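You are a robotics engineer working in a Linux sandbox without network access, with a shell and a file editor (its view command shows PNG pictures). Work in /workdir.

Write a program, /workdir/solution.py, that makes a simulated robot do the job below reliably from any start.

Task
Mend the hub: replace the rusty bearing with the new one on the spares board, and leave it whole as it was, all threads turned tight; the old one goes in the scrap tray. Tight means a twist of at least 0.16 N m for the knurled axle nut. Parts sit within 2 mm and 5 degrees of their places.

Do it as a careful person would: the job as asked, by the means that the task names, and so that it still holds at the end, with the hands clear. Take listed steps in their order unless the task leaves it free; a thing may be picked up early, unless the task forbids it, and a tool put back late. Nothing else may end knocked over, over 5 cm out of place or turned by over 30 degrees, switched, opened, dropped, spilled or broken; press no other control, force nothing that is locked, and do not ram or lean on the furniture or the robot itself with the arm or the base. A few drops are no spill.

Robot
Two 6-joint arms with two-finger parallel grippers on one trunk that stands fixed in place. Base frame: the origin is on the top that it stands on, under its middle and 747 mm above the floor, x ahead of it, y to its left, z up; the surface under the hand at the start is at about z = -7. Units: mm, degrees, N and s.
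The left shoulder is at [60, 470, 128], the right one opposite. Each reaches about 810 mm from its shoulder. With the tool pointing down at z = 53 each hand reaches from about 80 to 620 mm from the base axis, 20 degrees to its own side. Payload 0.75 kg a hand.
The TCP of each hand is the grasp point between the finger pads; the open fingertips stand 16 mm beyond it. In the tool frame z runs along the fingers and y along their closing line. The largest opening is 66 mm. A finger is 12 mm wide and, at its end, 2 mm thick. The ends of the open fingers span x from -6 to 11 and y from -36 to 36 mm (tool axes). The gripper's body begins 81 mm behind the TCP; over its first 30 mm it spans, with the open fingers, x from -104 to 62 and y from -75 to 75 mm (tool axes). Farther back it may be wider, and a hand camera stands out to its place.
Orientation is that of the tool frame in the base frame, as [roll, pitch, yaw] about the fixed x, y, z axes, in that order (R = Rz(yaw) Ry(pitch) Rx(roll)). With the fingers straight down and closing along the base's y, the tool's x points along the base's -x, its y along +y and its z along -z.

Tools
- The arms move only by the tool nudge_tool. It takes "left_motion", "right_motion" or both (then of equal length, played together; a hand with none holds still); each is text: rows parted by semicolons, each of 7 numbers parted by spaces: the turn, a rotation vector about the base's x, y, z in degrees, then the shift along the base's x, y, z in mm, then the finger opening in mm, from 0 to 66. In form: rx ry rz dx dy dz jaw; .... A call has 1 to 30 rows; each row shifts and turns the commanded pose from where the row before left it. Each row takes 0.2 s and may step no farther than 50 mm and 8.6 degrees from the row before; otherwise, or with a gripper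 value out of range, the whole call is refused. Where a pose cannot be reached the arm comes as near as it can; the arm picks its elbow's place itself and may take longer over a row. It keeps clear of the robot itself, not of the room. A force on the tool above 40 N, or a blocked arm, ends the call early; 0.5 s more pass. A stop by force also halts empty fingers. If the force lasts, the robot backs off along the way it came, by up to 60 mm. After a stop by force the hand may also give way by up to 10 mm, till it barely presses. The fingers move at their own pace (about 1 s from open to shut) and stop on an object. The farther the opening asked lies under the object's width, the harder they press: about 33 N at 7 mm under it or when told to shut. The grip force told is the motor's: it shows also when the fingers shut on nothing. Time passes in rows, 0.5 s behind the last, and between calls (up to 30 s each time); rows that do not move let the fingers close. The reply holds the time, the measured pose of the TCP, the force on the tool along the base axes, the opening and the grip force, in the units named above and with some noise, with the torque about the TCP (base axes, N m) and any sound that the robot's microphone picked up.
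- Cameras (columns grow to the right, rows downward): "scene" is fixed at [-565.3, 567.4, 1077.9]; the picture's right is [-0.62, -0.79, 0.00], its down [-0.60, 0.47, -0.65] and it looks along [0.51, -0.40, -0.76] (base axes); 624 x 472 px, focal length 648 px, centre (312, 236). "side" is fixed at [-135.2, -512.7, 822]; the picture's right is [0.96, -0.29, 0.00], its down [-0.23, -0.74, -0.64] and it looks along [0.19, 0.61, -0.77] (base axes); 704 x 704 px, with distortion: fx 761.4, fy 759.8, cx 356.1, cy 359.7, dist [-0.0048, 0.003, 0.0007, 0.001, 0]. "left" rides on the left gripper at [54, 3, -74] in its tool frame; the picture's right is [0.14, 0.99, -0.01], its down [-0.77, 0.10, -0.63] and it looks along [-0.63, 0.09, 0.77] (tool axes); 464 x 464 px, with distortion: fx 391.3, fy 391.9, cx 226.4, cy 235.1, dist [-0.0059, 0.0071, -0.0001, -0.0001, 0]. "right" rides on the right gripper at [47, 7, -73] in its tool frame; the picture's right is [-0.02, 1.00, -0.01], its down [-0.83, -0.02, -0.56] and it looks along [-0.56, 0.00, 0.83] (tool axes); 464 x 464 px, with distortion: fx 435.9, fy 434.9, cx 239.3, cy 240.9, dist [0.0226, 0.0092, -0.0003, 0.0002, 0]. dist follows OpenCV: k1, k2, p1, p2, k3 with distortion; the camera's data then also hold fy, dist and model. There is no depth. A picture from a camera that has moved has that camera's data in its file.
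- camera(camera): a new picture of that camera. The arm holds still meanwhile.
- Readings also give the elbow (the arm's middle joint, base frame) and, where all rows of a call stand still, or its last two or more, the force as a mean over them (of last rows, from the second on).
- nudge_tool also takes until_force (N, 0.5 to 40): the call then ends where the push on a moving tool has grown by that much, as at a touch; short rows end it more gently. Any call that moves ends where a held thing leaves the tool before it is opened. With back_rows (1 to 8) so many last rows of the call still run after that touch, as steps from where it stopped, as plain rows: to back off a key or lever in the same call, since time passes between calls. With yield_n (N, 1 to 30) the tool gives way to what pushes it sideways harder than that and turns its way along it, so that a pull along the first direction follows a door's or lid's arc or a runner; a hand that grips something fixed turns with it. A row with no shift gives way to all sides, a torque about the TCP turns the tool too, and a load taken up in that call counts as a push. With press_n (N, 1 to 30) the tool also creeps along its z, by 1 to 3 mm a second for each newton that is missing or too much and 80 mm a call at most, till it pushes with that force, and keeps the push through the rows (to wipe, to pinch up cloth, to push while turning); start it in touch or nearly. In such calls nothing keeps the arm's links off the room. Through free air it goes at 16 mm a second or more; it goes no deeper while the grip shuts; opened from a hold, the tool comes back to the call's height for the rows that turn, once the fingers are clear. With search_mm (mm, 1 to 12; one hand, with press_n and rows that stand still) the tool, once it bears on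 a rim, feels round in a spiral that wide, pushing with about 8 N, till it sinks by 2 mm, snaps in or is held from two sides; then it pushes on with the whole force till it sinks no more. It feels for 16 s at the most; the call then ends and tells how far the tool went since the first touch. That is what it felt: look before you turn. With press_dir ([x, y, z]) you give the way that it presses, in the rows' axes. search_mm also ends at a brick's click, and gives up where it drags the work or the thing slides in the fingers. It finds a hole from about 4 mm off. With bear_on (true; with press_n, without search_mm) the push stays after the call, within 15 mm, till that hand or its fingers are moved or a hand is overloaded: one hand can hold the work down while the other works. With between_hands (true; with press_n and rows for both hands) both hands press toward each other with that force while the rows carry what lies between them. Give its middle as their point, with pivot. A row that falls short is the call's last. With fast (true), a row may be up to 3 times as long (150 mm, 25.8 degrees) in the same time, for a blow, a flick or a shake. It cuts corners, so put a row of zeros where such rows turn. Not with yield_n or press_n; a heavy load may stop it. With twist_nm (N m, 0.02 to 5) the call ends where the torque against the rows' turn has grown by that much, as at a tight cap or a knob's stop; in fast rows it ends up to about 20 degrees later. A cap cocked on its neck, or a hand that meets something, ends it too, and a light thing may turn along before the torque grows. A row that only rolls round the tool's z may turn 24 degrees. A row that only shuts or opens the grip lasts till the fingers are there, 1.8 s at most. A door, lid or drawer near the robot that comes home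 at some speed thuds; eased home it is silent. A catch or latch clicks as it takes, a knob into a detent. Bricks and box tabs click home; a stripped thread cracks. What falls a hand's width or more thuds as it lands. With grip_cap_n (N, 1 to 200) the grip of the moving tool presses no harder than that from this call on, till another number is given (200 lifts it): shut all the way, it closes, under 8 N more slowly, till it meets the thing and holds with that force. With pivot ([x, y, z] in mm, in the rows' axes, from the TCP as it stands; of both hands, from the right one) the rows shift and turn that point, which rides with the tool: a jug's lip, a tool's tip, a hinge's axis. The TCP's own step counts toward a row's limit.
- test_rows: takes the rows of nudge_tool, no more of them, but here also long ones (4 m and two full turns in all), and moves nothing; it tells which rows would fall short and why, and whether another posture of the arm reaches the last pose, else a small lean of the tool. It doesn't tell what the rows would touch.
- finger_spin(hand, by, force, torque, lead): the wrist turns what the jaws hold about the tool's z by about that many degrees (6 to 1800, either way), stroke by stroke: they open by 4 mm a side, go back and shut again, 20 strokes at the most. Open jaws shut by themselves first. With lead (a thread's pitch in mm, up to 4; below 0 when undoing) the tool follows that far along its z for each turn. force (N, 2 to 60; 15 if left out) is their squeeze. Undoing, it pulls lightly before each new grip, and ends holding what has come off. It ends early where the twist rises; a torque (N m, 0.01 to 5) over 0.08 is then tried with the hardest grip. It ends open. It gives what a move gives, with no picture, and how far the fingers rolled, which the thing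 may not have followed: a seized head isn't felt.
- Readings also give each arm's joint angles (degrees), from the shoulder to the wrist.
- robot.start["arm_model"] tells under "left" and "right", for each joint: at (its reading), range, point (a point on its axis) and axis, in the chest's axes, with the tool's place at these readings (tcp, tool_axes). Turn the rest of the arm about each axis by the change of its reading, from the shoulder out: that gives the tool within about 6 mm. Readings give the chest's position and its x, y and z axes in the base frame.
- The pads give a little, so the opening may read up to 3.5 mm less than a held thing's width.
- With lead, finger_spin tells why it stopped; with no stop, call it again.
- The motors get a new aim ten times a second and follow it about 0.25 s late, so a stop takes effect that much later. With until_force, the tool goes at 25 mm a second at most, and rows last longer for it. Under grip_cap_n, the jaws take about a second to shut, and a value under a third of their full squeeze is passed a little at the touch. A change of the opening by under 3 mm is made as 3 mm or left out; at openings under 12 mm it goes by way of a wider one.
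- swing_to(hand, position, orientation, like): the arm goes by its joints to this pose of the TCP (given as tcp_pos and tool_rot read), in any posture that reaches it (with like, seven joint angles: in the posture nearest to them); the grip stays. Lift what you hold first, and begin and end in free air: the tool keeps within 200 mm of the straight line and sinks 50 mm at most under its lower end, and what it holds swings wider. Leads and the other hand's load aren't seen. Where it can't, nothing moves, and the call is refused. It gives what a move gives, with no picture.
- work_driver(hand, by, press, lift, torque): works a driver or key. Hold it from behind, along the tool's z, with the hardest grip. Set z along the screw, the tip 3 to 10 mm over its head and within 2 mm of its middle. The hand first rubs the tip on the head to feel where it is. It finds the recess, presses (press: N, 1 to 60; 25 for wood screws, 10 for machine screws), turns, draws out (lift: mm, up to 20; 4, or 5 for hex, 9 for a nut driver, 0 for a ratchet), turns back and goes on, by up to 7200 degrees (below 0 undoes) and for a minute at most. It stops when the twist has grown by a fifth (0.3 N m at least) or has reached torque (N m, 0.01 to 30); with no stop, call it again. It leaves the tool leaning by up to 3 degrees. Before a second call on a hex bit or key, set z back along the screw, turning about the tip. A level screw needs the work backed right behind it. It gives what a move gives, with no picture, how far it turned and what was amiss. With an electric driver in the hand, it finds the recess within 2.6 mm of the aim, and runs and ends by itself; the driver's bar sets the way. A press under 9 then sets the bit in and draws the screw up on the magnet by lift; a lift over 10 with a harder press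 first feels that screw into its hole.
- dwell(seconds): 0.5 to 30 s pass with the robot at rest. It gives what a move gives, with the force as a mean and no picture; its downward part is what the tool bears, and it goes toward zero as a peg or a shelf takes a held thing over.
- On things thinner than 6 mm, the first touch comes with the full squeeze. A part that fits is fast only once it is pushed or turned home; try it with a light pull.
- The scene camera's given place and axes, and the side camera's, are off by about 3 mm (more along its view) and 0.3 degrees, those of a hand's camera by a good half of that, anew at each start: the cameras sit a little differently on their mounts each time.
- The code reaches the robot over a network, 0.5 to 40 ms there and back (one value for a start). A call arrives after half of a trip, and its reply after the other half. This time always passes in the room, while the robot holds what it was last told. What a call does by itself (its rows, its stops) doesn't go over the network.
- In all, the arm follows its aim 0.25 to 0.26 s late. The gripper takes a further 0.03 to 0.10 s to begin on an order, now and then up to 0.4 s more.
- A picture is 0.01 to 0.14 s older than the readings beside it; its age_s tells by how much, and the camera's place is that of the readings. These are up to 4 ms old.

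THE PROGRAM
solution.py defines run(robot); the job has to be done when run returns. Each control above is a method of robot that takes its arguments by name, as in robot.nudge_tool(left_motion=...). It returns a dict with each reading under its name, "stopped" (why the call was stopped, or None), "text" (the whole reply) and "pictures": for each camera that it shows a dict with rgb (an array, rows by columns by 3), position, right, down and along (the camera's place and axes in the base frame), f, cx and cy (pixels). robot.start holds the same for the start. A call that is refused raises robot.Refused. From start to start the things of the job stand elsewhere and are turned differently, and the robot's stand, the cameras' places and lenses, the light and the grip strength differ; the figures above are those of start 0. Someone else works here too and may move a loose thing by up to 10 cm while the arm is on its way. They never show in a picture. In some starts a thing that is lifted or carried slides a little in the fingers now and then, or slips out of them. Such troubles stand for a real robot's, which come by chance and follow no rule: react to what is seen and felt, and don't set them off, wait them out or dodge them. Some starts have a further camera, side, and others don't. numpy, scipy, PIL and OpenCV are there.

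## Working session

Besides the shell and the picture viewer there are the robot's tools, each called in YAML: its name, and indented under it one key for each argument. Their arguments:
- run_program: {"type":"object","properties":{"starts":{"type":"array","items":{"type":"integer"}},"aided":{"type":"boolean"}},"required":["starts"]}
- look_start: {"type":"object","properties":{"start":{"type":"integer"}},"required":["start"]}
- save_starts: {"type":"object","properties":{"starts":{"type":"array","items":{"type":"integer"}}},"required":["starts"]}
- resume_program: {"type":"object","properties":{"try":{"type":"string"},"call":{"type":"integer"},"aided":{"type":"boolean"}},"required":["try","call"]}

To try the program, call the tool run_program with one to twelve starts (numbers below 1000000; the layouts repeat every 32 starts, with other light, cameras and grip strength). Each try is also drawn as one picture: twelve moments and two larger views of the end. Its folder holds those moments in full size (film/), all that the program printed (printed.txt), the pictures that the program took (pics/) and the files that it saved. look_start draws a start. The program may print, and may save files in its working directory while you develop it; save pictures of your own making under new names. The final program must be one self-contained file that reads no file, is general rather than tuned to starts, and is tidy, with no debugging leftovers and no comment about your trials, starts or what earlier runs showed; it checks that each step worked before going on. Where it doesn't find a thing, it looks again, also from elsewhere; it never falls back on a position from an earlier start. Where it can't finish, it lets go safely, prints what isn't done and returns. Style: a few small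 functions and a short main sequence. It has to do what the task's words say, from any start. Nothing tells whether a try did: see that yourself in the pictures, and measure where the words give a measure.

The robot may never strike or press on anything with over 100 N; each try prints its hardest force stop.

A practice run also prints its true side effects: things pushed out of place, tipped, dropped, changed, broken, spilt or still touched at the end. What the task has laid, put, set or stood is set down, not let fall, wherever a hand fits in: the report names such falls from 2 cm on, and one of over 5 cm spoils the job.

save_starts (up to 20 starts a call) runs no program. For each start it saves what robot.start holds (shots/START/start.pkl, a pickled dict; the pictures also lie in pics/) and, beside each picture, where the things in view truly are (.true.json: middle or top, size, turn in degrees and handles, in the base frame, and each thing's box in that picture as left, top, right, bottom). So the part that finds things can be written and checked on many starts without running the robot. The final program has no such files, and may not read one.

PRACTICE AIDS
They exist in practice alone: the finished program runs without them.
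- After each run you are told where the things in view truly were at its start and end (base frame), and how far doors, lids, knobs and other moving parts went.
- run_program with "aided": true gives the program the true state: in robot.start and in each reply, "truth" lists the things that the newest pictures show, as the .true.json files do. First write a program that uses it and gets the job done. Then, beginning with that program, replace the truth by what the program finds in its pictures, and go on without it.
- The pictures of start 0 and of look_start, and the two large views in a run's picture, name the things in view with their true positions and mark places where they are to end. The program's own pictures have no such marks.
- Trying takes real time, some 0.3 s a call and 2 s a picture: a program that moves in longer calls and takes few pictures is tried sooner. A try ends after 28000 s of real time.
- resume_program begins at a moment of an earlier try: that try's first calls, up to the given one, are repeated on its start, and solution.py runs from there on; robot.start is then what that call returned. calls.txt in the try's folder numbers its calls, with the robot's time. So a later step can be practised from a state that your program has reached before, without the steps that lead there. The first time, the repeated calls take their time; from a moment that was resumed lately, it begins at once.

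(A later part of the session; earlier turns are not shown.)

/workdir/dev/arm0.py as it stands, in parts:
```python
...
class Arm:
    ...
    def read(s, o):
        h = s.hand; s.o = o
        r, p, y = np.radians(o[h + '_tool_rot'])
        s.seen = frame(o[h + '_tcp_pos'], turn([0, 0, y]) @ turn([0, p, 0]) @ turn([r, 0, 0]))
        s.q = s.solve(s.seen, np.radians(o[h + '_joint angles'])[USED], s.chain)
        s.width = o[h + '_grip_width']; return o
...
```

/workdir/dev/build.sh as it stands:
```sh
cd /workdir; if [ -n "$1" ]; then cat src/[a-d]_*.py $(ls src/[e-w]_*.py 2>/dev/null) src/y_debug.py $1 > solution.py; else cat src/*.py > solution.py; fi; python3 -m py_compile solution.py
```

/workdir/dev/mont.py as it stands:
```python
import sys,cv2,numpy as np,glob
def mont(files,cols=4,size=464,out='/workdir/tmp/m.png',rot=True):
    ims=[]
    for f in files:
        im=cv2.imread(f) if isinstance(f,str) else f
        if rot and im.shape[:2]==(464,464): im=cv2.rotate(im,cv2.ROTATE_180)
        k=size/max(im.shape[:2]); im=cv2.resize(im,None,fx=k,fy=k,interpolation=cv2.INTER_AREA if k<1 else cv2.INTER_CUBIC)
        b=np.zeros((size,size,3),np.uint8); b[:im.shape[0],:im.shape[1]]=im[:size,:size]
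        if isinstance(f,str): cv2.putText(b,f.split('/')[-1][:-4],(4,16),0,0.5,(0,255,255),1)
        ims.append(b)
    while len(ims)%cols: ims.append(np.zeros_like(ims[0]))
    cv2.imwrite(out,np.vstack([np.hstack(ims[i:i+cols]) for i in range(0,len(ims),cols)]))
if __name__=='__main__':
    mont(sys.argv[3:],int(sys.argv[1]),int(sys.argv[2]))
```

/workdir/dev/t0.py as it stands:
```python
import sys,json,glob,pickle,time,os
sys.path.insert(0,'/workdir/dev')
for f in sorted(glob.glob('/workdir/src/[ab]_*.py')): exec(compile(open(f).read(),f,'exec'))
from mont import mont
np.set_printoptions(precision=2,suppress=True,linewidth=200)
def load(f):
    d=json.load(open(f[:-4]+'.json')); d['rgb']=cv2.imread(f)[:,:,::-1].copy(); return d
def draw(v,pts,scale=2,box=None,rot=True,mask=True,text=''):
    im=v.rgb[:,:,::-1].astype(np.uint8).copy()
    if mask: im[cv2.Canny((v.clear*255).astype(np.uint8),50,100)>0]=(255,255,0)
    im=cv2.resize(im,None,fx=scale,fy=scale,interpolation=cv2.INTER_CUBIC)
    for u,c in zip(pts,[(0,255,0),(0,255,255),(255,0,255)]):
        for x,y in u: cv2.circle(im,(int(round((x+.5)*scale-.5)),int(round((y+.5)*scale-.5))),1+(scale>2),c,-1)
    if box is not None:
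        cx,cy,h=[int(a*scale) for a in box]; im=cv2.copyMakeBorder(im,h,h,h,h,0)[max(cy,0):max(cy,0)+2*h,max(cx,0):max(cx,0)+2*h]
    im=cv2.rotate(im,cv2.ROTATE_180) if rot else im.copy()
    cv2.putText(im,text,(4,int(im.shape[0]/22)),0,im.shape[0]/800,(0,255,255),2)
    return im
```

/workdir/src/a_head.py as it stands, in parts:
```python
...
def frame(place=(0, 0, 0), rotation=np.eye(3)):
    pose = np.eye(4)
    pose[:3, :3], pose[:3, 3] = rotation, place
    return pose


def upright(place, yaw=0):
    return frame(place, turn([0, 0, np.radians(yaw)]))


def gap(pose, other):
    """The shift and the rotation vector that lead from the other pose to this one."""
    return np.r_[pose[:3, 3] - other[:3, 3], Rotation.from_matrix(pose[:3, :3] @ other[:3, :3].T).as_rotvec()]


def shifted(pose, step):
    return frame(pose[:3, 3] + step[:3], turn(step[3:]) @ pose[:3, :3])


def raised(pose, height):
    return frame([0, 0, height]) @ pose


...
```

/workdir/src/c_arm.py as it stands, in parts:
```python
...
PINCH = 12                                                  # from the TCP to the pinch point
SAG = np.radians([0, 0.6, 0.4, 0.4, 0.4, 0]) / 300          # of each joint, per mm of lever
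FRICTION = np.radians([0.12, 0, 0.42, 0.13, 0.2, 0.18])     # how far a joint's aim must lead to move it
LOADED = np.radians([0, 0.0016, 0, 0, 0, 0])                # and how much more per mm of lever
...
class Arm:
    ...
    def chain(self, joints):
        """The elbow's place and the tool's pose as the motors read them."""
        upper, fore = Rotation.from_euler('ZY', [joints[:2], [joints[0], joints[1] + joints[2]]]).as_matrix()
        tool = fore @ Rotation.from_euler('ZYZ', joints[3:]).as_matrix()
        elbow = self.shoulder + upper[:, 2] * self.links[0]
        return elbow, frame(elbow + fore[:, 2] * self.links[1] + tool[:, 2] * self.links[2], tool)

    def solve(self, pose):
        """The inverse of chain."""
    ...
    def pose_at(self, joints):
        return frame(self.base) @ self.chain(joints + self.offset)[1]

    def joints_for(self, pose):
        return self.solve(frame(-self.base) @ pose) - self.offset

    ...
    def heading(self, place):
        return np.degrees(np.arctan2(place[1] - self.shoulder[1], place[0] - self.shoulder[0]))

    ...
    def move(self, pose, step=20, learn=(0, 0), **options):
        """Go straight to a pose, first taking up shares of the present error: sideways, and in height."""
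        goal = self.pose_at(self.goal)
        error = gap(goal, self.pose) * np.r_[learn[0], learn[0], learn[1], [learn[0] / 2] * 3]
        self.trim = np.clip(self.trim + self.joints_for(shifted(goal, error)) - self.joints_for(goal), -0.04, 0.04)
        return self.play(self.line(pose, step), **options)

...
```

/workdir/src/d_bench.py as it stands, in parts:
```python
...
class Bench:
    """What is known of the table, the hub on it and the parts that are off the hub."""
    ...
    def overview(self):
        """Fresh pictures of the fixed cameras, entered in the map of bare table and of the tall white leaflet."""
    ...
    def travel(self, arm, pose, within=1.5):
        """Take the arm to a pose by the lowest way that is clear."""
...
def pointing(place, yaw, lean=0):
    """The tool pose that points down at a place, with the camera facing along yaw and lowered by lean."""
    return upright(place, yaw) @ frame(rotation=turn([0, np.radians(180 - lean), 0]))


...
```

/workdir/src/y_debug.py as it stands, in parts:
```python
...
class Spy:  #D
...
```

run_program:
  starts: [0,1,34,67]

```text
start 0: the program ran to its end; ended at 186 s after 96 calls; force stops 0; side effects: none; picture: runs/027_start0/film.png
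truly, at the start (base frame, mm): axle stand middle [124.0, -10.0, 66.0], turned -114.0 degrees; bearing middle [26.0, -232.0, 6.0], turned -92.0 degrees; hub shell middle [124.0, -10.0, 78.0], turned -114.0 degrees; bearing middle [124.0, -10.0, 110.0], turned -114.0 degrees; dust cap middle [124.0, -10.0, 122.0], turned -114.0 degrees; knurled axle nut middle [124.0, -10.0, 138.0], turned 176.0 degrees; scrap tray top [31.0, 247.0, -4.0], turned 138.0 degrees; hub leaflet middle [358.0, -44.0, 125.0], turned -74.0 degrees; orange t-shirt middle [358.0, 458.0, 25.0], its own corners (two of the hem, then the upper outer ends) [[348.0, 544.0, -6.0], [362.0, 466.0, -6.0], [257.0, 415.0, -6.0], [435.0, 511.0, -6.0]], the middle of its top edge [325.0, 370.0, -5.0], 21% lying open; scrap tray middle [31.0, 247.0, 3.0], turned -42.0 degrees; spares board middle [49.0, -253.0, -3.0], turned -74.0 degrees
truly, at the end (base frame, mm): axle stand middle [124.0, -10.0, 66.0], turned -114.0 degrees; bearing middle [26.0, -232.0, 6.0], turned -92.0 degrees; hub shell middle [124.0, -10.0, 78.0], turned -114.0 degrees; bearing middle [124.0, -10.0, 110.0], turned -114.0 degrees; dust cap middle [124.0, -10.0, 122.0], turned -114.0 degrees; knurled axle nut middle [124.0, -10.0, 138.0], turned 176.0 degrees; scrap tray top [31.0, 247.0, -4.0], turned 138.0 degrees; orange t-shirt middle [358.0, 458.0, 25.0], its own corners (two of the hem, then the upper outer ends) [[348.0, 544.0, -6.0], [362.0, 466.0, -6.0], [257.0, 415.0, -6.0], [435.0, 511.0, -6.0]], the middle of its top edge [325.0, 370.0, -5.0], 21% lying open; hub leaflet middle [358.0, -44.0, 125.0], turned -74.0 degrees

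start 1: the program ran to its end; ended at 186 s after 96 calls; force stops 0; side effects: none; picture: runs/027_start1/film.png
truly, at the start (base frame, mm): axle stand middle [188.0, 82.0, 68.0], turned -145.0 degrees; hub shell middle [188.0, 82.0, 79.0], turned -145.0 degrees; bearing middle [67.0, -260.0, 9.0], turned 52.0 degrees; dust cap middle [188.0, 82.0, 122.0], turned -145.0 degrees; knurled axle nut middle [188.0, 82.0, 136.0], turned 67.0 degrees; rusty bearing middle [188.0, 82.0, 111.0], turned -145.0 degrees; scrap tray top [180.0, 251.0, 0.0], turned 84.0 degrees; hub leaflet middle [397.0, -95.0, 129.0], turned -89.0 degrees; scrap tray middle [180.0, 251.0, 7.0], turned -96.0 degrees; orange t-shirt middle [525.0, 384.0, 29.0], its own corners (two of the hem, then the upper outer ends) [[532.0, 470.0, -2.0], [531.0, 391.0, -2.0], [417.0, 363.0, -3.0], [611.0, 421.0, -3.0]], the middle of its top edge [475.0, 304.0, -2.0], 21% lying open; spares board middle [37.0, -245.0, 1.0], turned -66.0 degrees
truly, at the end (base frame, mm): axle stand middle [188.0, 82.0, 68.0], turned -145.0 degrees; hub shell middle [188.0, 82.0, 79.0], turned -145.0 degrees; bearing middle [67.0, -260.0, 9.0], turned 52.0 degrees; dust cap middle [188.0, 82.0, 122.0], turned -145.0 degrees; knurled axle nut middle [188.0, 82.0, 136.0], turned 67.0 degrees; rusty bearing middle [188.0, 82.0, 111.0], turned -145.0 degrees; scrap tray top [180.0, 251.0, 0.0], turned 84.0 degrees; orange t-shirt middle [525.0, 384.0, 29.0], its own corners (two of the hem, then the upper outer ends) [[532.0, 470.0, -2.0], [531.0, 391.0, -2.0], [417.0, 363.0, -3.0], [611.0, 421.0, -3.0]], the middle of its top edge [475.0, 304.0, -2.0], 21% lying open; scrap tray middle [180.0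, 251.0, 7.0], turned -96.0 degrees; hub leaflet middle [397.0, -95.0, 129.0], turned -89.0 degrees

start 34: the program ran to its end; ended at 183 s after 96 calls; force stops 0; side effects: none; picture: runs/027_start34/film.png
truly, at the start (base frame, mm): axle stand middle [181.0, -166.0, 67.0], turned -102.0 degrees; bearing middle [181.0, -310.0, 11.0], turned 158.0 degrees; hub shell middle [181.0, -166.0, 78.0], turned -102.0 degrees; bearing middle [181.0, -166.0, 109.0], turned -102.0 degrees; dust cap middle [181.0, -166.0, 120.0], turned -102.0 degrees; knurled axle nut middle [181.0, -166.0, 132.0], turned -102.0 degrees; scrap tray top [88.0, 135.0, 2.0], turned 100.0 degrees; orange t-shirt middle [295.0, 445.0, 30.0], its own corners (two of the hem, then the upper outer ends) [[259.0, 523.0, 0.0], [297.0, 454.0, 0.0], [212.0, 373.0, -1.0], [352.0, 519.0, -1.0]], the middle of its top edge [291.0, 351.0, 0.0], 21% lying open; spares board middle [217.0, -305.0, 2.0], turned -55.0 degrees
truly, at the end (base frame, mm): axle stand middle [181.0, -166.0, 67.0], turned -102.0 degrees; bearing middle [181.0, -310.0, 11.0], turned 158.0 degrees; hub shell middle [181.0, -166.0, 78.0], turned -102.0 degrees; bearing middle [181.0, -166.0, 109.0], turned -102.0 degrees; dust cap middle [181.0, -166.0, 120.0], turned -102.0 degrees; knurled axle nut middle [181.0, -166.0, 132.0], turned -102.0 degrees; scrap tray top [88.0, 135.0, 2.0], turned 100.0 degrees; orange t-shirt middle [295.0, 445.0, 30.0], its own corners (two of the hem, then the upper outer ends) [[259.0, 523.0, 0.0], [297.0, 454.0, 0.0], [212.0, 373.0, -1.0], [352.0, 519.0, -1.0]], the middle of its top edge [291.0, 351.0, 0.0], 21% lying open; spares board middle [217.0, -305.0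, 2.0], turned -55.0 degrees

start 67: the program ran to its end; ended at 187 s after 96 calls; force stops 0; side effects: none; picture: runs/027_start67/film.png
truly, at the start (base frame, mm): axle stand middle [148.0, -17.0, 72.0], turned -107.0 degrees; bearing middle [126.0, -285.0, -1.0], turned -73.0 degrees; hub shell middle [148.0, -17.0, 84.0], turned -107.0 degrees; bearing middle [148.0, -17.0, 119.0], turned -107.0 degrees; dust cap middle [148.0, -17.0, 131.0], turned -107.0 degrees; knurled axle nut middle [148.0, -17.0, 147.0], turned -99.0 degrees; scrap tray top [90.0, 241.0, -2.0], turned 91.0 degrees; hub leaflet middle [381.0, -22.0, 126.0], turned -91.0 degrees; orange t-shirt middle [441.0, 346.0, 26.0], its own corners (two of the hem, then the upper outer ends) [[447.0, 432.0, -5.0], [447.0, 353.0, -5.0], [334.0, 322.0, -5.0], [526.0, 384.0, -5.0]], the middle of its top edge [393.0, 265.0, -4.0], 21% lying open; scrap tray middle [90.0, 241.0, 4.0], turned -89.0 degrees
truly, at the end (base frame, mm): axle stand middle [148.0, -17.0, 72.0], turned -107.0 degrees; bearing middle [126.0, -285.0, -1.0], turned -73.0 degrees; hub shell middle [148.0, -17.0, 84.0], turned -107.0 degrees; bearing middle [148.0, -17.0, 119.0], turned -107.0 degrees; dust cap middle [148.0, -17.0, 131.0], turned -107.0 degrees; knurled axle nut middle [148.0, -17.0, 147.0], turned -99.0 degrees; scrap tray top [90.0, 241.0, -2.0], turned 91.0 degrees; orange t-shirt middle [441.0, 346.0, 26.0], its own corners (two of the hem, then the upper outer ends) [[447.0, 432.0, -5.0], [447.0, 353.0, -5.0], [334.0, 322.0, -5.0], [526.0, 384.0, -5.0]], the middle of its top edge [393.0, 265.0, -4.0], 21% lying open; scrap tray middle [90.0, 241.0, 4.0], turned -89.0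 degrees
```

```bash
cd /workdir && python3 dev/t7.py; cat runs/027_start0/dbg.txt | cut -c1-300
```

```text
roll0 -150.0 [ 0.26 -0.39  0.08 -0.81 -0.76  0.05] [-0.3  -0.7  -2.96 -0.13 -1.04 -0.09]
roll0 -60.0 [ 0.12 -0.45  0.06 -0.24  0.05 -0.05] [ 0.2  -0.16  1.79  0.15  1.04  0.04]
roll0 31.0 [-0.69 -0.42  0.03  0.78 -0.28 -0.34] [ 0.12 -0.75 -1.43  0.07 -0.09 -0.  ]
roll0 120.0 [-0.44 -0.9   0.62  0.37 -1.43 -0.02] [ 0.   -0.54 -3.14  0.08 -1.23 -0.01]
roll0 0.0 [-0.58 -0.73  0.31  0.63 -0.42 -0.33] [-0.11 -0.08  2.56 -0.02  1.4  -0.06]
swing -0.0 [-0.15 -0.69 -0.03  0.11 -0.12 -0.07] [-0.24  0.4   2.88 -0.06  1.21 -0.04]
roll1 -150.0 [-0.06 -0.72 -0.27 -0.05 -0.02 -0.13] [-0.34 -0.28  1.16 -0.16  0.73 -0.03]
roll1 -60.0 [-0.16 -0.75 -0.25  0.18 -0.03  0.1 ] [ 0.2  -0.03  2.04  0.15  1.19  0.02]
roll1 30.0 [ 0.02 -0.74 -0.26 -0.05 -0.02  0.31] [-0.11 -0.    1.36 -0.09  0.68  0.07]
roll1 120.0 [-0.18 -0.72 -0.28  0.18 -0.03  0.09] [-0.02 -0.17  1.04 -0.07  0.66  0.04]
roll1 -0.0 [-0.01 -0.69 -0.31 -0.1   0.06  0.11] [-0.06 -0.2   1.27  0.02  0.79 -0.06]
travel -0.0 [-0.06 -0.8  -0.4   0.1  -0.44  0.03] [ 0.22 -0.77 -2.05 -0.02 -1.39  0.01]
travel 0.0 [-0.03 -0.73 -0.07  0.   -0.1  -0.12] [ 0.15  0.42  3.11 -0.03  1.33 -0.02]
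_start0 l .70 f.15 .16 s.05 -.07 (.11)|.15 f.68 .43 s-.91 -.48 (.13)|.13 f.41 .42 s-.53 -.47 (.19)|.44 f.16 .19 s-.06 -.01 (.09)|.02 f.20 .19 s-.04 -.07 (.19)|1.98 f.11 .18 s.01 .02 (.17)
roll0 -150.0 [-0.15 -1.3   1.75  0.54 -2.49 -0.47] [ 0.2  -0.28 -1.73  0.08 -0.86  0.  ]
roll0 -61.0 [ 0.91 -1.35  1.78 -0.99 -2.22  0.93] [-0.17 -0.1   1.42 -0.05  0.72  0.01]
roll0 29.0 [ 0.65 -0.54  0.79 -0.67 -0.48  0.69] [ 0.17  0.21  3.09 -0.    1.55  0.04]
roll0 120.0 [-0.37 -0.41  0.69  0.94 -0.68 -0.11] [ 0.07 -0.23  0.33 -0.    0.6   0.04]
roll0 -1.0 [ 0.81 -0.42  0.72 -1.06 -0.74  0.36] [ 0.   -0.19 -0.77 -0.06 -0.1  -0.03]
swing -0.0 [ 0.39 -0.38 -0.05 -0.32 -0.11  0.29] [ 0.16  0.4   2.24 -0.01  0.91  0.02]
roll1 -150.0 [ 0.01 -0.4  -0.18 -0.02  0.01 -0.2 ] [-0.13  0.53  0.52 -0.17  0.29  0.04]
roll1 -60.0 [ 0.05 -0.4  -0.18  0.01 -0.12  0.2 ] [-0.    0.16  0.26 -0.09 -0.05  0.02]
roll1 30.0 [-0.08 -0.41 -0.18  0.01 -0.12  0.18] [-0.13  0.31  1.08 -0.17  0.4   0.05]
roll1 120.0 [-0.1  -0.41 -0.17  0.01 -0.12  0.06] [0.12 0.51 1.13 0.01 0.28 0.05]
roll1 0.0 [-0.03 -0.35 -0.23  0.   -0.05 -0.44] [-0.01  0.43  1.49  0.04  0.55 -0.07]
travel -0.0 [ 0.02 -0.6  -0.44  0.   -0.41  0.05] [-0.34 -1.37 -3.99 -0.11 -2.22 -0.02]
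travel -0.0 [-0.11 -0.88 -0.09  0.   -0.23  0.18] [ 0.08  0.23  3.1  -0.08  1.62 -0.07]
_start0 r .22 f.12 .16 s-.00 -.01 (.09)|.29 f.74 .43 s-1.00 -.49 (.11)|.17 f.43 .40 s-.36 -.42 (.13)|.79 f.22 .19 s.05 .07 (.10)|-.02 f.12 .18 s-.18 -.19 (.12)|3.12 f.17 .11 s-.02 .02 (.17)
_start1 l .02 f.15 .13 s.06 .01 (.11)|.21 f.68 .44 s-.96 -.49 (.11)|.12 f.37 .34 s-.44 -.39 (.15)|.62 f.15 .17 s-.05 -.01 (.12)|.03 f.14 .17 s-.08 -.10 (.17)|2.25 f.22 .11 s.13 .07 (.14)
_start1 r .43 f.13 .20 s-.01 .09 (.12)|.24 f.72 .43 s-1.00 -.55 (.12)|.17 f.51 .46 s-.37 -.37 (.19)|.22 f.09 .13 s.06 .05 (.10)|-.00 f.21 .16 s-.16 -.18 (.16)|2.41 f.14 .18 s-.03 .05 (.15)
start34 l .51 f.10 .16 s.01 .11 (.12)|.21 f.78 .46 s-1.07 -.52 (.09)|.13 f.33 .38 s-.30 -.47 (.18)|.76 f.20 .16 s-.03 -.04 (.11)|.02 f.19 .15 s-.16 -.03 (.15)|.91 f.10 .24 s.06 .16 (.12)
start34 r .27 f.12 .17 s-.03 .02 (.12)|.29 f.71 .47 s-.96 -.56 (.11)|.14 f.43 .39 s-.39 -.32 (.16)|.82 f.14 .26 s.05 .11 (.10)|.05 f.24 .12 s-.16 -.21 (.16)|-.41 f.15 -.03 s-.06 .00 (.12)
start67 l .22 f.10 .13 s.04 .03 (.10)|.25 f.74 .45 s-1.08 -.49 (.14)|.12 f.31 .28 s-.27 -.45 (.22)|.71 f.13 .10 s-.04 -.03 (.12)|.01 f.19 .13 s-.17 -.06 (.18)|.45 f.13 .10 s.12 .08 (.18)
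start67 r .29 f.13 .11 s.05 .02 (.11)|.27 f.63 .43 s-.95 -.42 (.13)|.15 f.35 .37 s-.30 -.39 (.13)|.83 f.12 .15 s.10 .18 (.12)|.02 f.17 .19 s-.20 -.25 (.13)|2.81 f.19 .16 s-.05 -.03 (.14)
[  -0.   -418.36 -301.27   -5.3    -4.75    0.  ] [   0.   -254.59 -283.52   -2.      1.03    0.  ]
```

```bash
cd /workdir && cat > dev/t8.py <<'EOF'
exec(open('/workdir/dev/t0.py').read())
Q=[];A=[]
for d in sorted(glob.glob('runs/027*')):
    log,st=pickle.load(open(d+'/log.pkl','rb'))
    for hand in ('left','right'):
        Q.append(np.degrees([l[2] for l in log if l[0]==hand and l[1] in('rand','travel')])); A.append(np.degrees([l[3] for l in log if l[0]==hand and l[1] in ('rand','travel')]))
Q=np.array(Q);A=np.array(A)
for j in range(6):
    ps=np.linspace(0.05,0.2,20000); sc=abs(np.exp(2j*np.pi*Q[:,:,j,None]/ps).mean(1)).mean(0); print(j,ps[sc.argmax()].round(4),sc.max().round(2))
for k in (0,3):
  for j in (1,2,4):
    print(k,j,'dq',np.diff(Q[k,:17,j])); print('    lag',(A-Q)[k,1:17,j])
EOF
python3 dev/t8.py; sed -n 70,140p dev/arm0.py | head -40; cat dev/e20.py
```

```text
0 0.0626 0.25
1 0.05 0.24
2 0.0801 0.24
3 0.1079 0.34
4 0.0858 0.24
5 0.1536 0.24
0 1 dq [ 1.38  0.73 -1.08  1.3  -1.63  1.17 -1.7   1.66 -1.72  1.18 -0.73  0.68 -0.83 -1.33  1.01  0.7 ]
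    lag [-0.49 -0.39 -1.77 -0.21 -1.4  -0.26 -1.44 -0.4  -1.57 -0.05 -1.84 -0.12 -1.49 -1.62 -0.21 -0.  ]
0 2 dq [-1.06  1.48 -1.61  1.72 -1.27  0.94  1.28 -1.66  1.54 -0.87 -2.4  -0.51  1.39  0.64  1.92 -1.12]
    lag [-0.6   0.16 -0.68  0.   -1.02 -0.24 -0.31 -0.87 -0.05 -1.31 -0.51 -1.12 -0.21 -0.01 -0.32 -1.38]
0 4 dq [-1.4   1.37  1.23  1.09 -1.71 -0.96  1.35 -0.83  1.2  -1.64 -0.38  0.64 -1.34  1.32 -1.25  0.88]
    lag [-0.69 -0.15 -0.05  0.14 -0.07 -0.14  0.21 -0.27  0.13 -0.01 -0.66  0.41 -0.12  0.11  0.03  0.48]
3 1 dq [-1.1   0.8   1.8   1.26 -1.   -1.31 -0.76 -1.19  1.59  0.85  1.13  1.22 -1.04 -1.51  1.05 -0.59]
    lag [-1.61 -0.11 -0.33 -0.33 -1.63 -1.72 -1.91 -1.57 -0.58 -0.29 -0.14 -0.45 -1.89 -1.66 -0.05 -1.76]
3 2 dq [-1.53  1.57  0.91 -1.01  1.41 -1.66  0.91 -0.88  0.48 -0.54  1.2   0.25 -0.98 -1.37  1.63  0.63]
    lag [-0.94 -0.11  0.24 -0.81 -0.01 -0.69  0.54 -0.84  0.63 -1.16 -0.29  0.29 -0.78 -0.95 -0.22  0.18]
3 4 dq [ 1.38 -1.12 -1.2   1.41  0.82 -0.93 -0.96  0.68 -0.79 -2.23  1.4   1.62  1.62 -1.44 -0.96  1.44]
    lag [-0.03 -0.11 -0.38  0.03  0.17 -0.41 -0.74  0.09 -0.79 -0.06  0.28  0.08 -0.12 -0.23 -0.18 -0.08]
            ahead = qs[min(i + 2, len(qs) - 1)] - s.goal
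            s.side = np.clip(s.side + ahead / np.radians(.15), -1, 1)
            if i == 0: row(s.goal)
            row(q)
        rows += ['0 0 0 0 0 0 %.2f' % s.jaw] * hold
        for i in range(0, len(rows), 30):
            o = s.read(s.robot.nudge_tool(**{s.hand + '_motion': ';'.join(rows[i:i + 30])}, **k))
            if o['stopped']:
                dbg('STOPPED', o['stopped']); s.resync(); break
        return o
    def resync(s):
        s.side = np.zeros(6); s.goal = s.q; s.aim = s.command(s.q)
    def trust(s, gain=1):
        s.goal = s.goal + gain * (s.q - s.goal); s.aim = s.command(s.goal)
    def move(s, T, step=25, **k):
        A = s.true(s.goal)[0]; d = gap(T, A)
        n = int(np.ceil(max(norm(d[:3]) / step, np.degrees(norm(d[3:])) / 7, 1e-6)))
        w = np.r_[.5, np.ones(n - 1), .5] if n > 1 else np.ones(1)
        qs = []; q = s.goal
        for f in np.cumsum(w) / w.sum():
            q = s.solve(shifted(A, d * f), q, s.true); qs.append(q)
        return s.play(qs, **k)
    def lag(s):
        d = gap(s.pose, s.true(s.goal)[0]); return np.r_[d[:3], np.degrees(d[3:])]
    def reach(s, T, tol=.6, step=25, tries=6):
        s.move(T, step); E = []
        for i in range(tries):
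            e = s.lag(); E.append(round(float(norm(e[:3])), 1))
            if norm(e[:3]) < tol: break
            s.trust(1 if norm(e[:3]) > 2.5 else .6); s.move(T)
        dbg('  reach', T[:3, 3], E, s.lag())
    def grip(s, jaw, **k):
        s.jaw = jaw; return s.play([], 1, **k)
    def show(s, tag, *names):
        o, h = s.o, s.hand
        if names: dbg('     ', [(t['name'][:9], t['centre'], t['yaw'], t['tilt']) for t in o.get('truth', []) if 'tilt' in t and any(n in t['name'] for n in names) and t['centre'][:2] != [26, -232]])
        dbg(tag, 't', o['time_s'], 'p', s.pose[:3, 3], 'lag', s.lag(), 'F', o[h + '_force'], 'M', o[h + '_moment'], 'g', s.width, o[h + '_finger_force'],
            [l for l in o['text'].split('\n') if not l.startswith(('left_', 'right_', 'chest', 'time_s')) and 'joints allow' not in l])
    def look(s, *names, cam=None):
        o = s.robot.camera(camera=cam or s.hand)
def run(robot):
    a = arm0(robot); a.grip(16); a.look('nut')
    def tell(tag): dbg(tag, 't', a.o['time_s'], 'q', np.degrees(a.q[5]).round(1), 'lag', np.degrees(a.goal[5] - a.q[5]).round(2), a.pose[:3, 3], a.o['right_moment'][2], a.o['right_finger_force'], tb(a, 'nut'), tb(a, 'stand'), [l for l in a.o['text'].split('\n') if not l.startswith(('left', 'right', 'chest', 'time_s'))])
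    tell('start')
    roll(a, 160, -.4, per=8, twist_nm=.06); tell('first')
    for i in range(14):
        roll(a, np.degrees(a.goal[5]) + 2, per=1, hold=3); tell('step')
```

```bash
cd /workdir && cat > dev/m2.py <<'EOF'
FRICTION[:] = np.radians([0.14, 0, 0.39, 0.16, 0.18, 0.15]); LOADED[1] = np.radians(.0017); SAG[1] = np.radians(.0022)
def go(arm, q, side, rest=0):
    tcp = frame([0, 0, -PINCH])
    lever = 1000 * (np.array([arm.chain(q + s)[1][2, 3] for s in np.eye(6) / 1000]) - arm.chain(q)[1][2, 3])
    aim = arm.chain(q + arm.trim + SAG * lever + (FRICTION + LOADED * abs(lever)) * side)[1]
    step = gap(aim @ tcp, arm.aim @ tcp); arm.goal, arm.aim = q, aim
    text = ' '.join('%.4f' % v for v in [*np.degrees(step[3:]), *step[:3], 40]) + ';0 0 0 0 0 0 40' * rest
    arm.read(arm.robot.nudge_tool(**{arm.hand + '_motion': text}))
def run(robot):
    bench = Bench(Spy(robot)); log = []
    bench.overview()
    for arm in bench.arms: bench.rest(arm)
    for arm, sd in zip(bench.arms, (1, -1)):
        tcp = arm.aim @ frame([0, 0, -PINCH]); arm.jaw = 40
        arm.read(bench.robot.swing_to(hand=arm.hand, position=list(tcp[:3, 3]), orientation=list(Rotation.from_matrix(tcp[:3, :3]).as_euler('xyz', degrees=True))))
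        for place in ([160, 40 * sd, 230.], [180, 200 * sd, 200.]):
            pose = pointing(place, arm.heading(place))
            for mode, gain, rest in (('A', .5, 0), ('B', .3, 0), ('B', .6, 0), ('B', .3, 3), ('H', .4, 0), ('C', .5, 0), ('C', .9, 0), ('N', 0, 0)):
                bench.travel(arm, raised(pose, 15), None); arm.trim *= 0; arm.move(pose, 4); side = np.zeros(6)
                for k in range(16):
                    to = arm.joints_for(raised(pose, -k - 1)); goal = arm.pose_at(arm.goal); e = gap(goal, arm.pose)
                    lat = arm.joints_for(shifted(goal, e * [1, 1, 0, 0, 0, 0])) - arm.goal
                    if mode in 'AN':
                        arm.trim += gain * lat; side = np.clip(side + (to - arm.goal) / np.radians(.08), -1, 1)
                    if mode in 'BH':
                        arm.trim += gain * lat; side = np.clip((to - arm.goal + lat) / np.radians(.08), -1, 1) * (1 if mode == 'B' else np.array([.5, 1, .7, .5, .5, .5]))
                    if mode == 'C':
                        J = np.array([gap(arm.pose_at(arm.goal + s * 1e-4), goal)[:2] * 1e4 for s in np.eye(6)[3:5]])
                        d = np.linalg.solve(J.T, e[:2]); arm.trim[3:5] += gain * d
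                        side = np.clip(side + (to - arm.goal) / np.radians(.08), -1, 1); side[3:5] = .7 * np.clip(((to - arm.goal)[3:5] + d) / np.radians(.08), -1, 1)
                    go(arm, to, side, rest)
                    log.append((place[0], mode, gain, rest, k, *(gap(arm.pose, arm.pose_at(to))[:3] @ upright([0, 0, 0], arm.heading(place))[:3, :3]), arm.reply[arm.hand + '_force'][2]))
        bench.rest(arm)
    pickle.dump(log, open('log.pkl', 'wb'))
EOF
bash dev/build.sh dev/m2.py
cat > dev/t8.py <<'EOF'
exec(open('/workdir/dev/t0.py').read())
G={}
for d in sorted(glob.glob('runs/028*')):
    for l in pickle.load(open(d+'/log.pkl','rb')): G.setdefault(l[:4],[]).append(l[5:])
for k,v in G.items():
    v=np.array(v).reshape(-1,16,4); w=v[:,3:]
    print(k,'rms',np.sqrt((w[...,:2]**2).mean((0,1))),'dstd',np.diff(w,axis=1).std((0,1)),'z',w[...,2].mean().round(1),w[...,2].std(1).mean().round(1),'F',w[...,3].mean(1),v[:,:3,3].mean(0))
print(np.array(G[(160,'N',0,0)])[:16].T); print(np.array(G[(160,'B',.3,0)])[:16].T)
EOF
```

```text
(no output)
```

run_program:
  starts: [0,1]
  aided: true

```text
start 0: the program ran to its end; ended at 538 s after 584 calls; force stops 0; side effects: none; picture: runs/028_start0/film.png
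truly, at the start (base frame, mm): axle stand middle [124.0, -10.0, 66.0], turned -114.0 degrees; bearing middle [26.0, -232.0, 6.0], turned -92.0 degrees; hub shell middle [124.0, -10.0, 78.0], turned -114.0 degrees; bearing middle [124.0, -10.0, 110.0], turned -114.0 degrees; dust cap middle [124.0, -10.0, 122.0], turned -114.0 degrees; knurled axle nut middle [124.0, -10.0, 138.0], turned 176.0 degrees; scrap tray top [31.0, 247.0, -4.0], turned 138.0 degrees; hub leaflet middle [358.0, -44.0, 125.0], turned -74.0 degrees; orange t-shirt middle [358.0, 458.0, 25.0], its own corners (two of the hem, then the upper outer ends) [[348.0, 544.0, -6.0], [362.0, 466.0, -6.0], [257.0, 415.0, -6.0], [435.0, 511.0, -6.0]], the middle of its top edge [325.0, 370.0, -5.0], 21% lying open; scrap tray middle [31.0, 247.0, 3.0], turned -42.0 degrees; spares board middle [49.0, -253.0, -3.0], turned -74.0 degrees
truly, at the end (base frame, mm): axle stand middle [124.0, -10.0, 66.0], turned -114.0 degrees; bearing middle [26.0, -232.0, 6.0], turned -92.0 degrees; hub shell middle [124.0, -10.0, 78.0], turned -114.0 degrees; bearing middle [124.0, -10.0, 110.0], turned -114.0 degrees; dust cap middle [124.0, -10.0, 122.0], turned -114.0 degrees; knurled axle nut middle [124.0, -10.0, 138.0], turned 176.0 degrees; scrap tray top [31.0, 247.0, -4.0], turned 138.0 degrees; orange t-shirt middle [358.0, 458.0, 25.0], its own corners (two of the hem, then the upper outer ends) [[348.0, 544.0, -6.0], [362.0, 466.0, -6.0], [257.0, 415.0, -6.0], [435.0, 511.0, -6.0]], the middle of its top edge [325.0, 370.0, -5.0], 21% lying open; hub leaflet middle [358.0, -44.0, 125.0], turned -74.0 degrees

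start 1: the program ran to its end; ended at 529 s after 584 calls; force stops 0; side effects: none; picture: runs/028_start1/film.png
truly, at the start (base frame, mm): axle stand middle [188.0, 82.0, 68.0], turned -145.0 degrees; hub shell middle [188.0, 82.0, 79.0], turned -145.0 degrees; bearing middle [67.0, -260.0, 9.0], turned 52.0 degrees; dust cap middle [188.0, 82.0, 122.0], turned -145.0 degrees; knurled axle nut middle [188.0, 82.0, 136.0], turned 67.0 degrees; rusty bearing middle [188.0, 82.0, 111.0], turned -145.0 degrees; scrap tray top [180.0, 251.0, 0.0], turned 84.0 degrees; hub leaflet middle [397.0, -95.0, 129.0], turned -89.0 degrees; scrap tray middle [180.0, 251.0, 7.0], turned -96.0 degrees; orange t-shirt middle [525.0, 384.0, 29.0], its own corners (two of the hem, then the upper outer ends) [[532.0, 470.0, -2.0], [531.0, 391.0, -2.0], [417.0, 363.0, -3.0], [611.0, 421.0, -3.0]], the middle of its top edge [475.0, 304.0, -2.0], 21% lying open; spares board middle [37.0, -245.0, 1.0], turned -66.0 degrees
truly, at the end (base frame, mm): axle stand middle [188.0, 82.0, 68.0], turned -145.0 degrees; hub shell middle [188.0, 82.0, 79.0], turned -145.0 degrees; bearing middle [67.0, -260.0, 9.0], turned 52.0 degrees; dust cap middle [188.0, 82.0, 122.0], turned -145.0 degrees; knurled axle nut middle [188.0, 82.0, 136.0], turned 67.0 degrees; rusty bearing middle [188.0, 82.0, 111.0], turned -145.0 degrees; scrap tray top [180.0, 251.0, 0.0], turned 84.0 degrees; orange t-shirt middle [525.0, 384.0, 29.0], its own corners (two of the hem, then the upper outer ends) [[532.0, 470.0, -2.0], [531.0, 391.0, -2.0], [417.0, 363.0, -3.0], [611.0, 421.0, -3.0]], the middle of its top edge [475.0, 304.0, -2.0], 21% lying open; scrap tray middle [180.0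, 251.0, 7.0], turned -96.0 degrees; hub leaflet middle [397.0, -95.0, 129.0], turned -89.0 degrees
```

```bash
cd /workdir && python3 dev/t8.py
```

```text
(160, 'A', 0.5, 0) rms [0.29 0.31] dstd [0.33 0.19 0.81 0.84] z 0.6 0.7 F [6.18 5.74 5.48 6.98] [2.25 5.2  5.4 ]
(160, 'B', 0.3, 0) rms [0.37 0.42] dstd [0.58 0.35 1.2  3.86] z -0.8 1.2 F [4.09 2.74 3.85 4.33] [2.02 6.38 5.05]
(160, 'B', 0.6, 0) rms [0.5  0.29] dstd [0.84 0.3  1.15 4.1 ] z -0.5 1.2 F [3.38 4.   3.   4.38] [0.82 6.38 4.25]
(160, 'B', 0.3, 3) rms [0.36 0.27] dstd [0.51 0.32 1.32 4.1 ] z -0.2 1.2 F [3.72 4.06 3.12 5.11] [3.1  2.38 1.55]
(160, 'H', 0.4, 0) rms [0.39 0.22] dstd [0.53 0.18 1.19 4.13] z 0.4 1.1 F [4.68 3.25 3.52 3.86] [3.08 5.33 3.98]
(160, 'C', 0.5, 0) rms [0.37 0.46] dstd [0.44 0.44 0.84 1.85] z 1.2 0.7 F [4.7  5.92 5.5  6.96] [3.65 3.75 2.98]
(160, 'C', 0.9, 0) rms [0.5  0.57] dstd [0.62 0.82 0.84 2.05] z 1.4 0.7 F [5.38 5.56 5.24 5.43] [6.62 3.55 4.35]
(160, 'N', 0, 0) rms [1.56 0.99] dstd [0.33 0.11 0.7  0.88] z 1.2 0.6 F [6.56 5.8  5.58 6.85] [4.4  6.28 4.35]
(180, 'A', 0.5, 0) rms [0.36 0.31] dstd [0.4  0.18 0.56 0.99] z 0.8 0.4 F [4.4  4.98 4.89 5.67] [4.28 4.85 3.88]
(180, 'B', 0.3, 0) rms [0.49 0.39] dstd [0.6  0.34 0.65 2.36] z 0.9 0.7 F [5.12 3.78 3.59 4.95] [0.25 4.62 2.85]
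(180, 'B', 0.6, 0) rms [0.46 0.37] dstd [0.68 0.48 0.65 1.9 ] z 0.8 0.7 F [4.25 4.22 3.51 5.02] [-3.08  3.9   4.08]
(180, 'B', 0.3, 3) rms [0.51 0.3 ] dstd [0.43 0.24 0.88 3.27] z 0.4 0.9 F [4.75 3.95 2.4  3.82] [-1.38  3.02  4.18]
(180, 'H', 0.4, 0) rms [0.34 0.38] dstd [0.38 0.34 0.73 1.67] z 1.4 0.6 F [4.6  3.67 3.79 4.68] [-1.67  2.5   2.4 ]
(180, 'C', 0.5, 0) rms [0.31 0.43] dstd [0.36 0.53 0.58 1.05] z -0.0 0.6 F [5.15 5.17 4.33 5.45] [4.82 5.42 5.03]
(180, 'C', 0.9, 0) rms [0.35 0.23] dstd [0.54 0.25 0.48 0.78] z -0.2 0.4 F [5.38 4.89 4.75 5.44] [4.7  5.   4.62]
(180, 'N', 0, 0) rms [2.11 1.04] dstd [0.45 0.13 0.45 0.76] z -0.2 0.3 F [5.32 5.12 5.25 5.65] [4.7  5.28 5.3 ]
[[-1.33 -0.62 -0.85 -1.17 -1.29 -1.18 -1.57 -1.57 -1.06 -1.48 -1.24 -1.67 -1.26 -1.96 -1.87 -1.87]
 [-1.23 -0.88 -0.94 -0.87 -0.94 -1.36 -1.27 -1.27 -1.28 -1.29 -1.14 -1.24 -1.24 -1.17 -1.2  -1.2 ]
 [ 0.9   0.1   0.7   0.6   0.6   0.7   0.5   1.5   1.9   0.7   1.    0.8   0.9   0.6   1.6   1.1 ]
 [ 5.7   6.9   5.3   7.5   7.4   7.1   5.9   5.8   6.5   7.3   5.7   7.8   6.    6.8   6.    5.5 ]]
[[ 0.48 -0.5  -0.6  -0.6   0.17  0.34  0.08  0.23 -0.67  1.09 -0.29 -0.63  0.27 -0.06 -0.61 -0.15]
 [ 0.3  -0.28 -0.45 -0.35 -0.12 -0.26 -0.   -0.14 -0.14 -0.13 -0.44 -0.16 -0.26  0.63  0.65  0.43]
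 [-0.4  -0.5  -0.6   0.1   0.    1.    0.8  -2.2  -0.4  -1.2  -0.4   0.2   0.    0.   -2.   -1.6 ]
 [-1.5   7.    5.8   2.9   3.1   4.5   6.4   7.    6.3  -2.    6.1   4.1   3.5   6.3   5.6  -0.6 ]]
```

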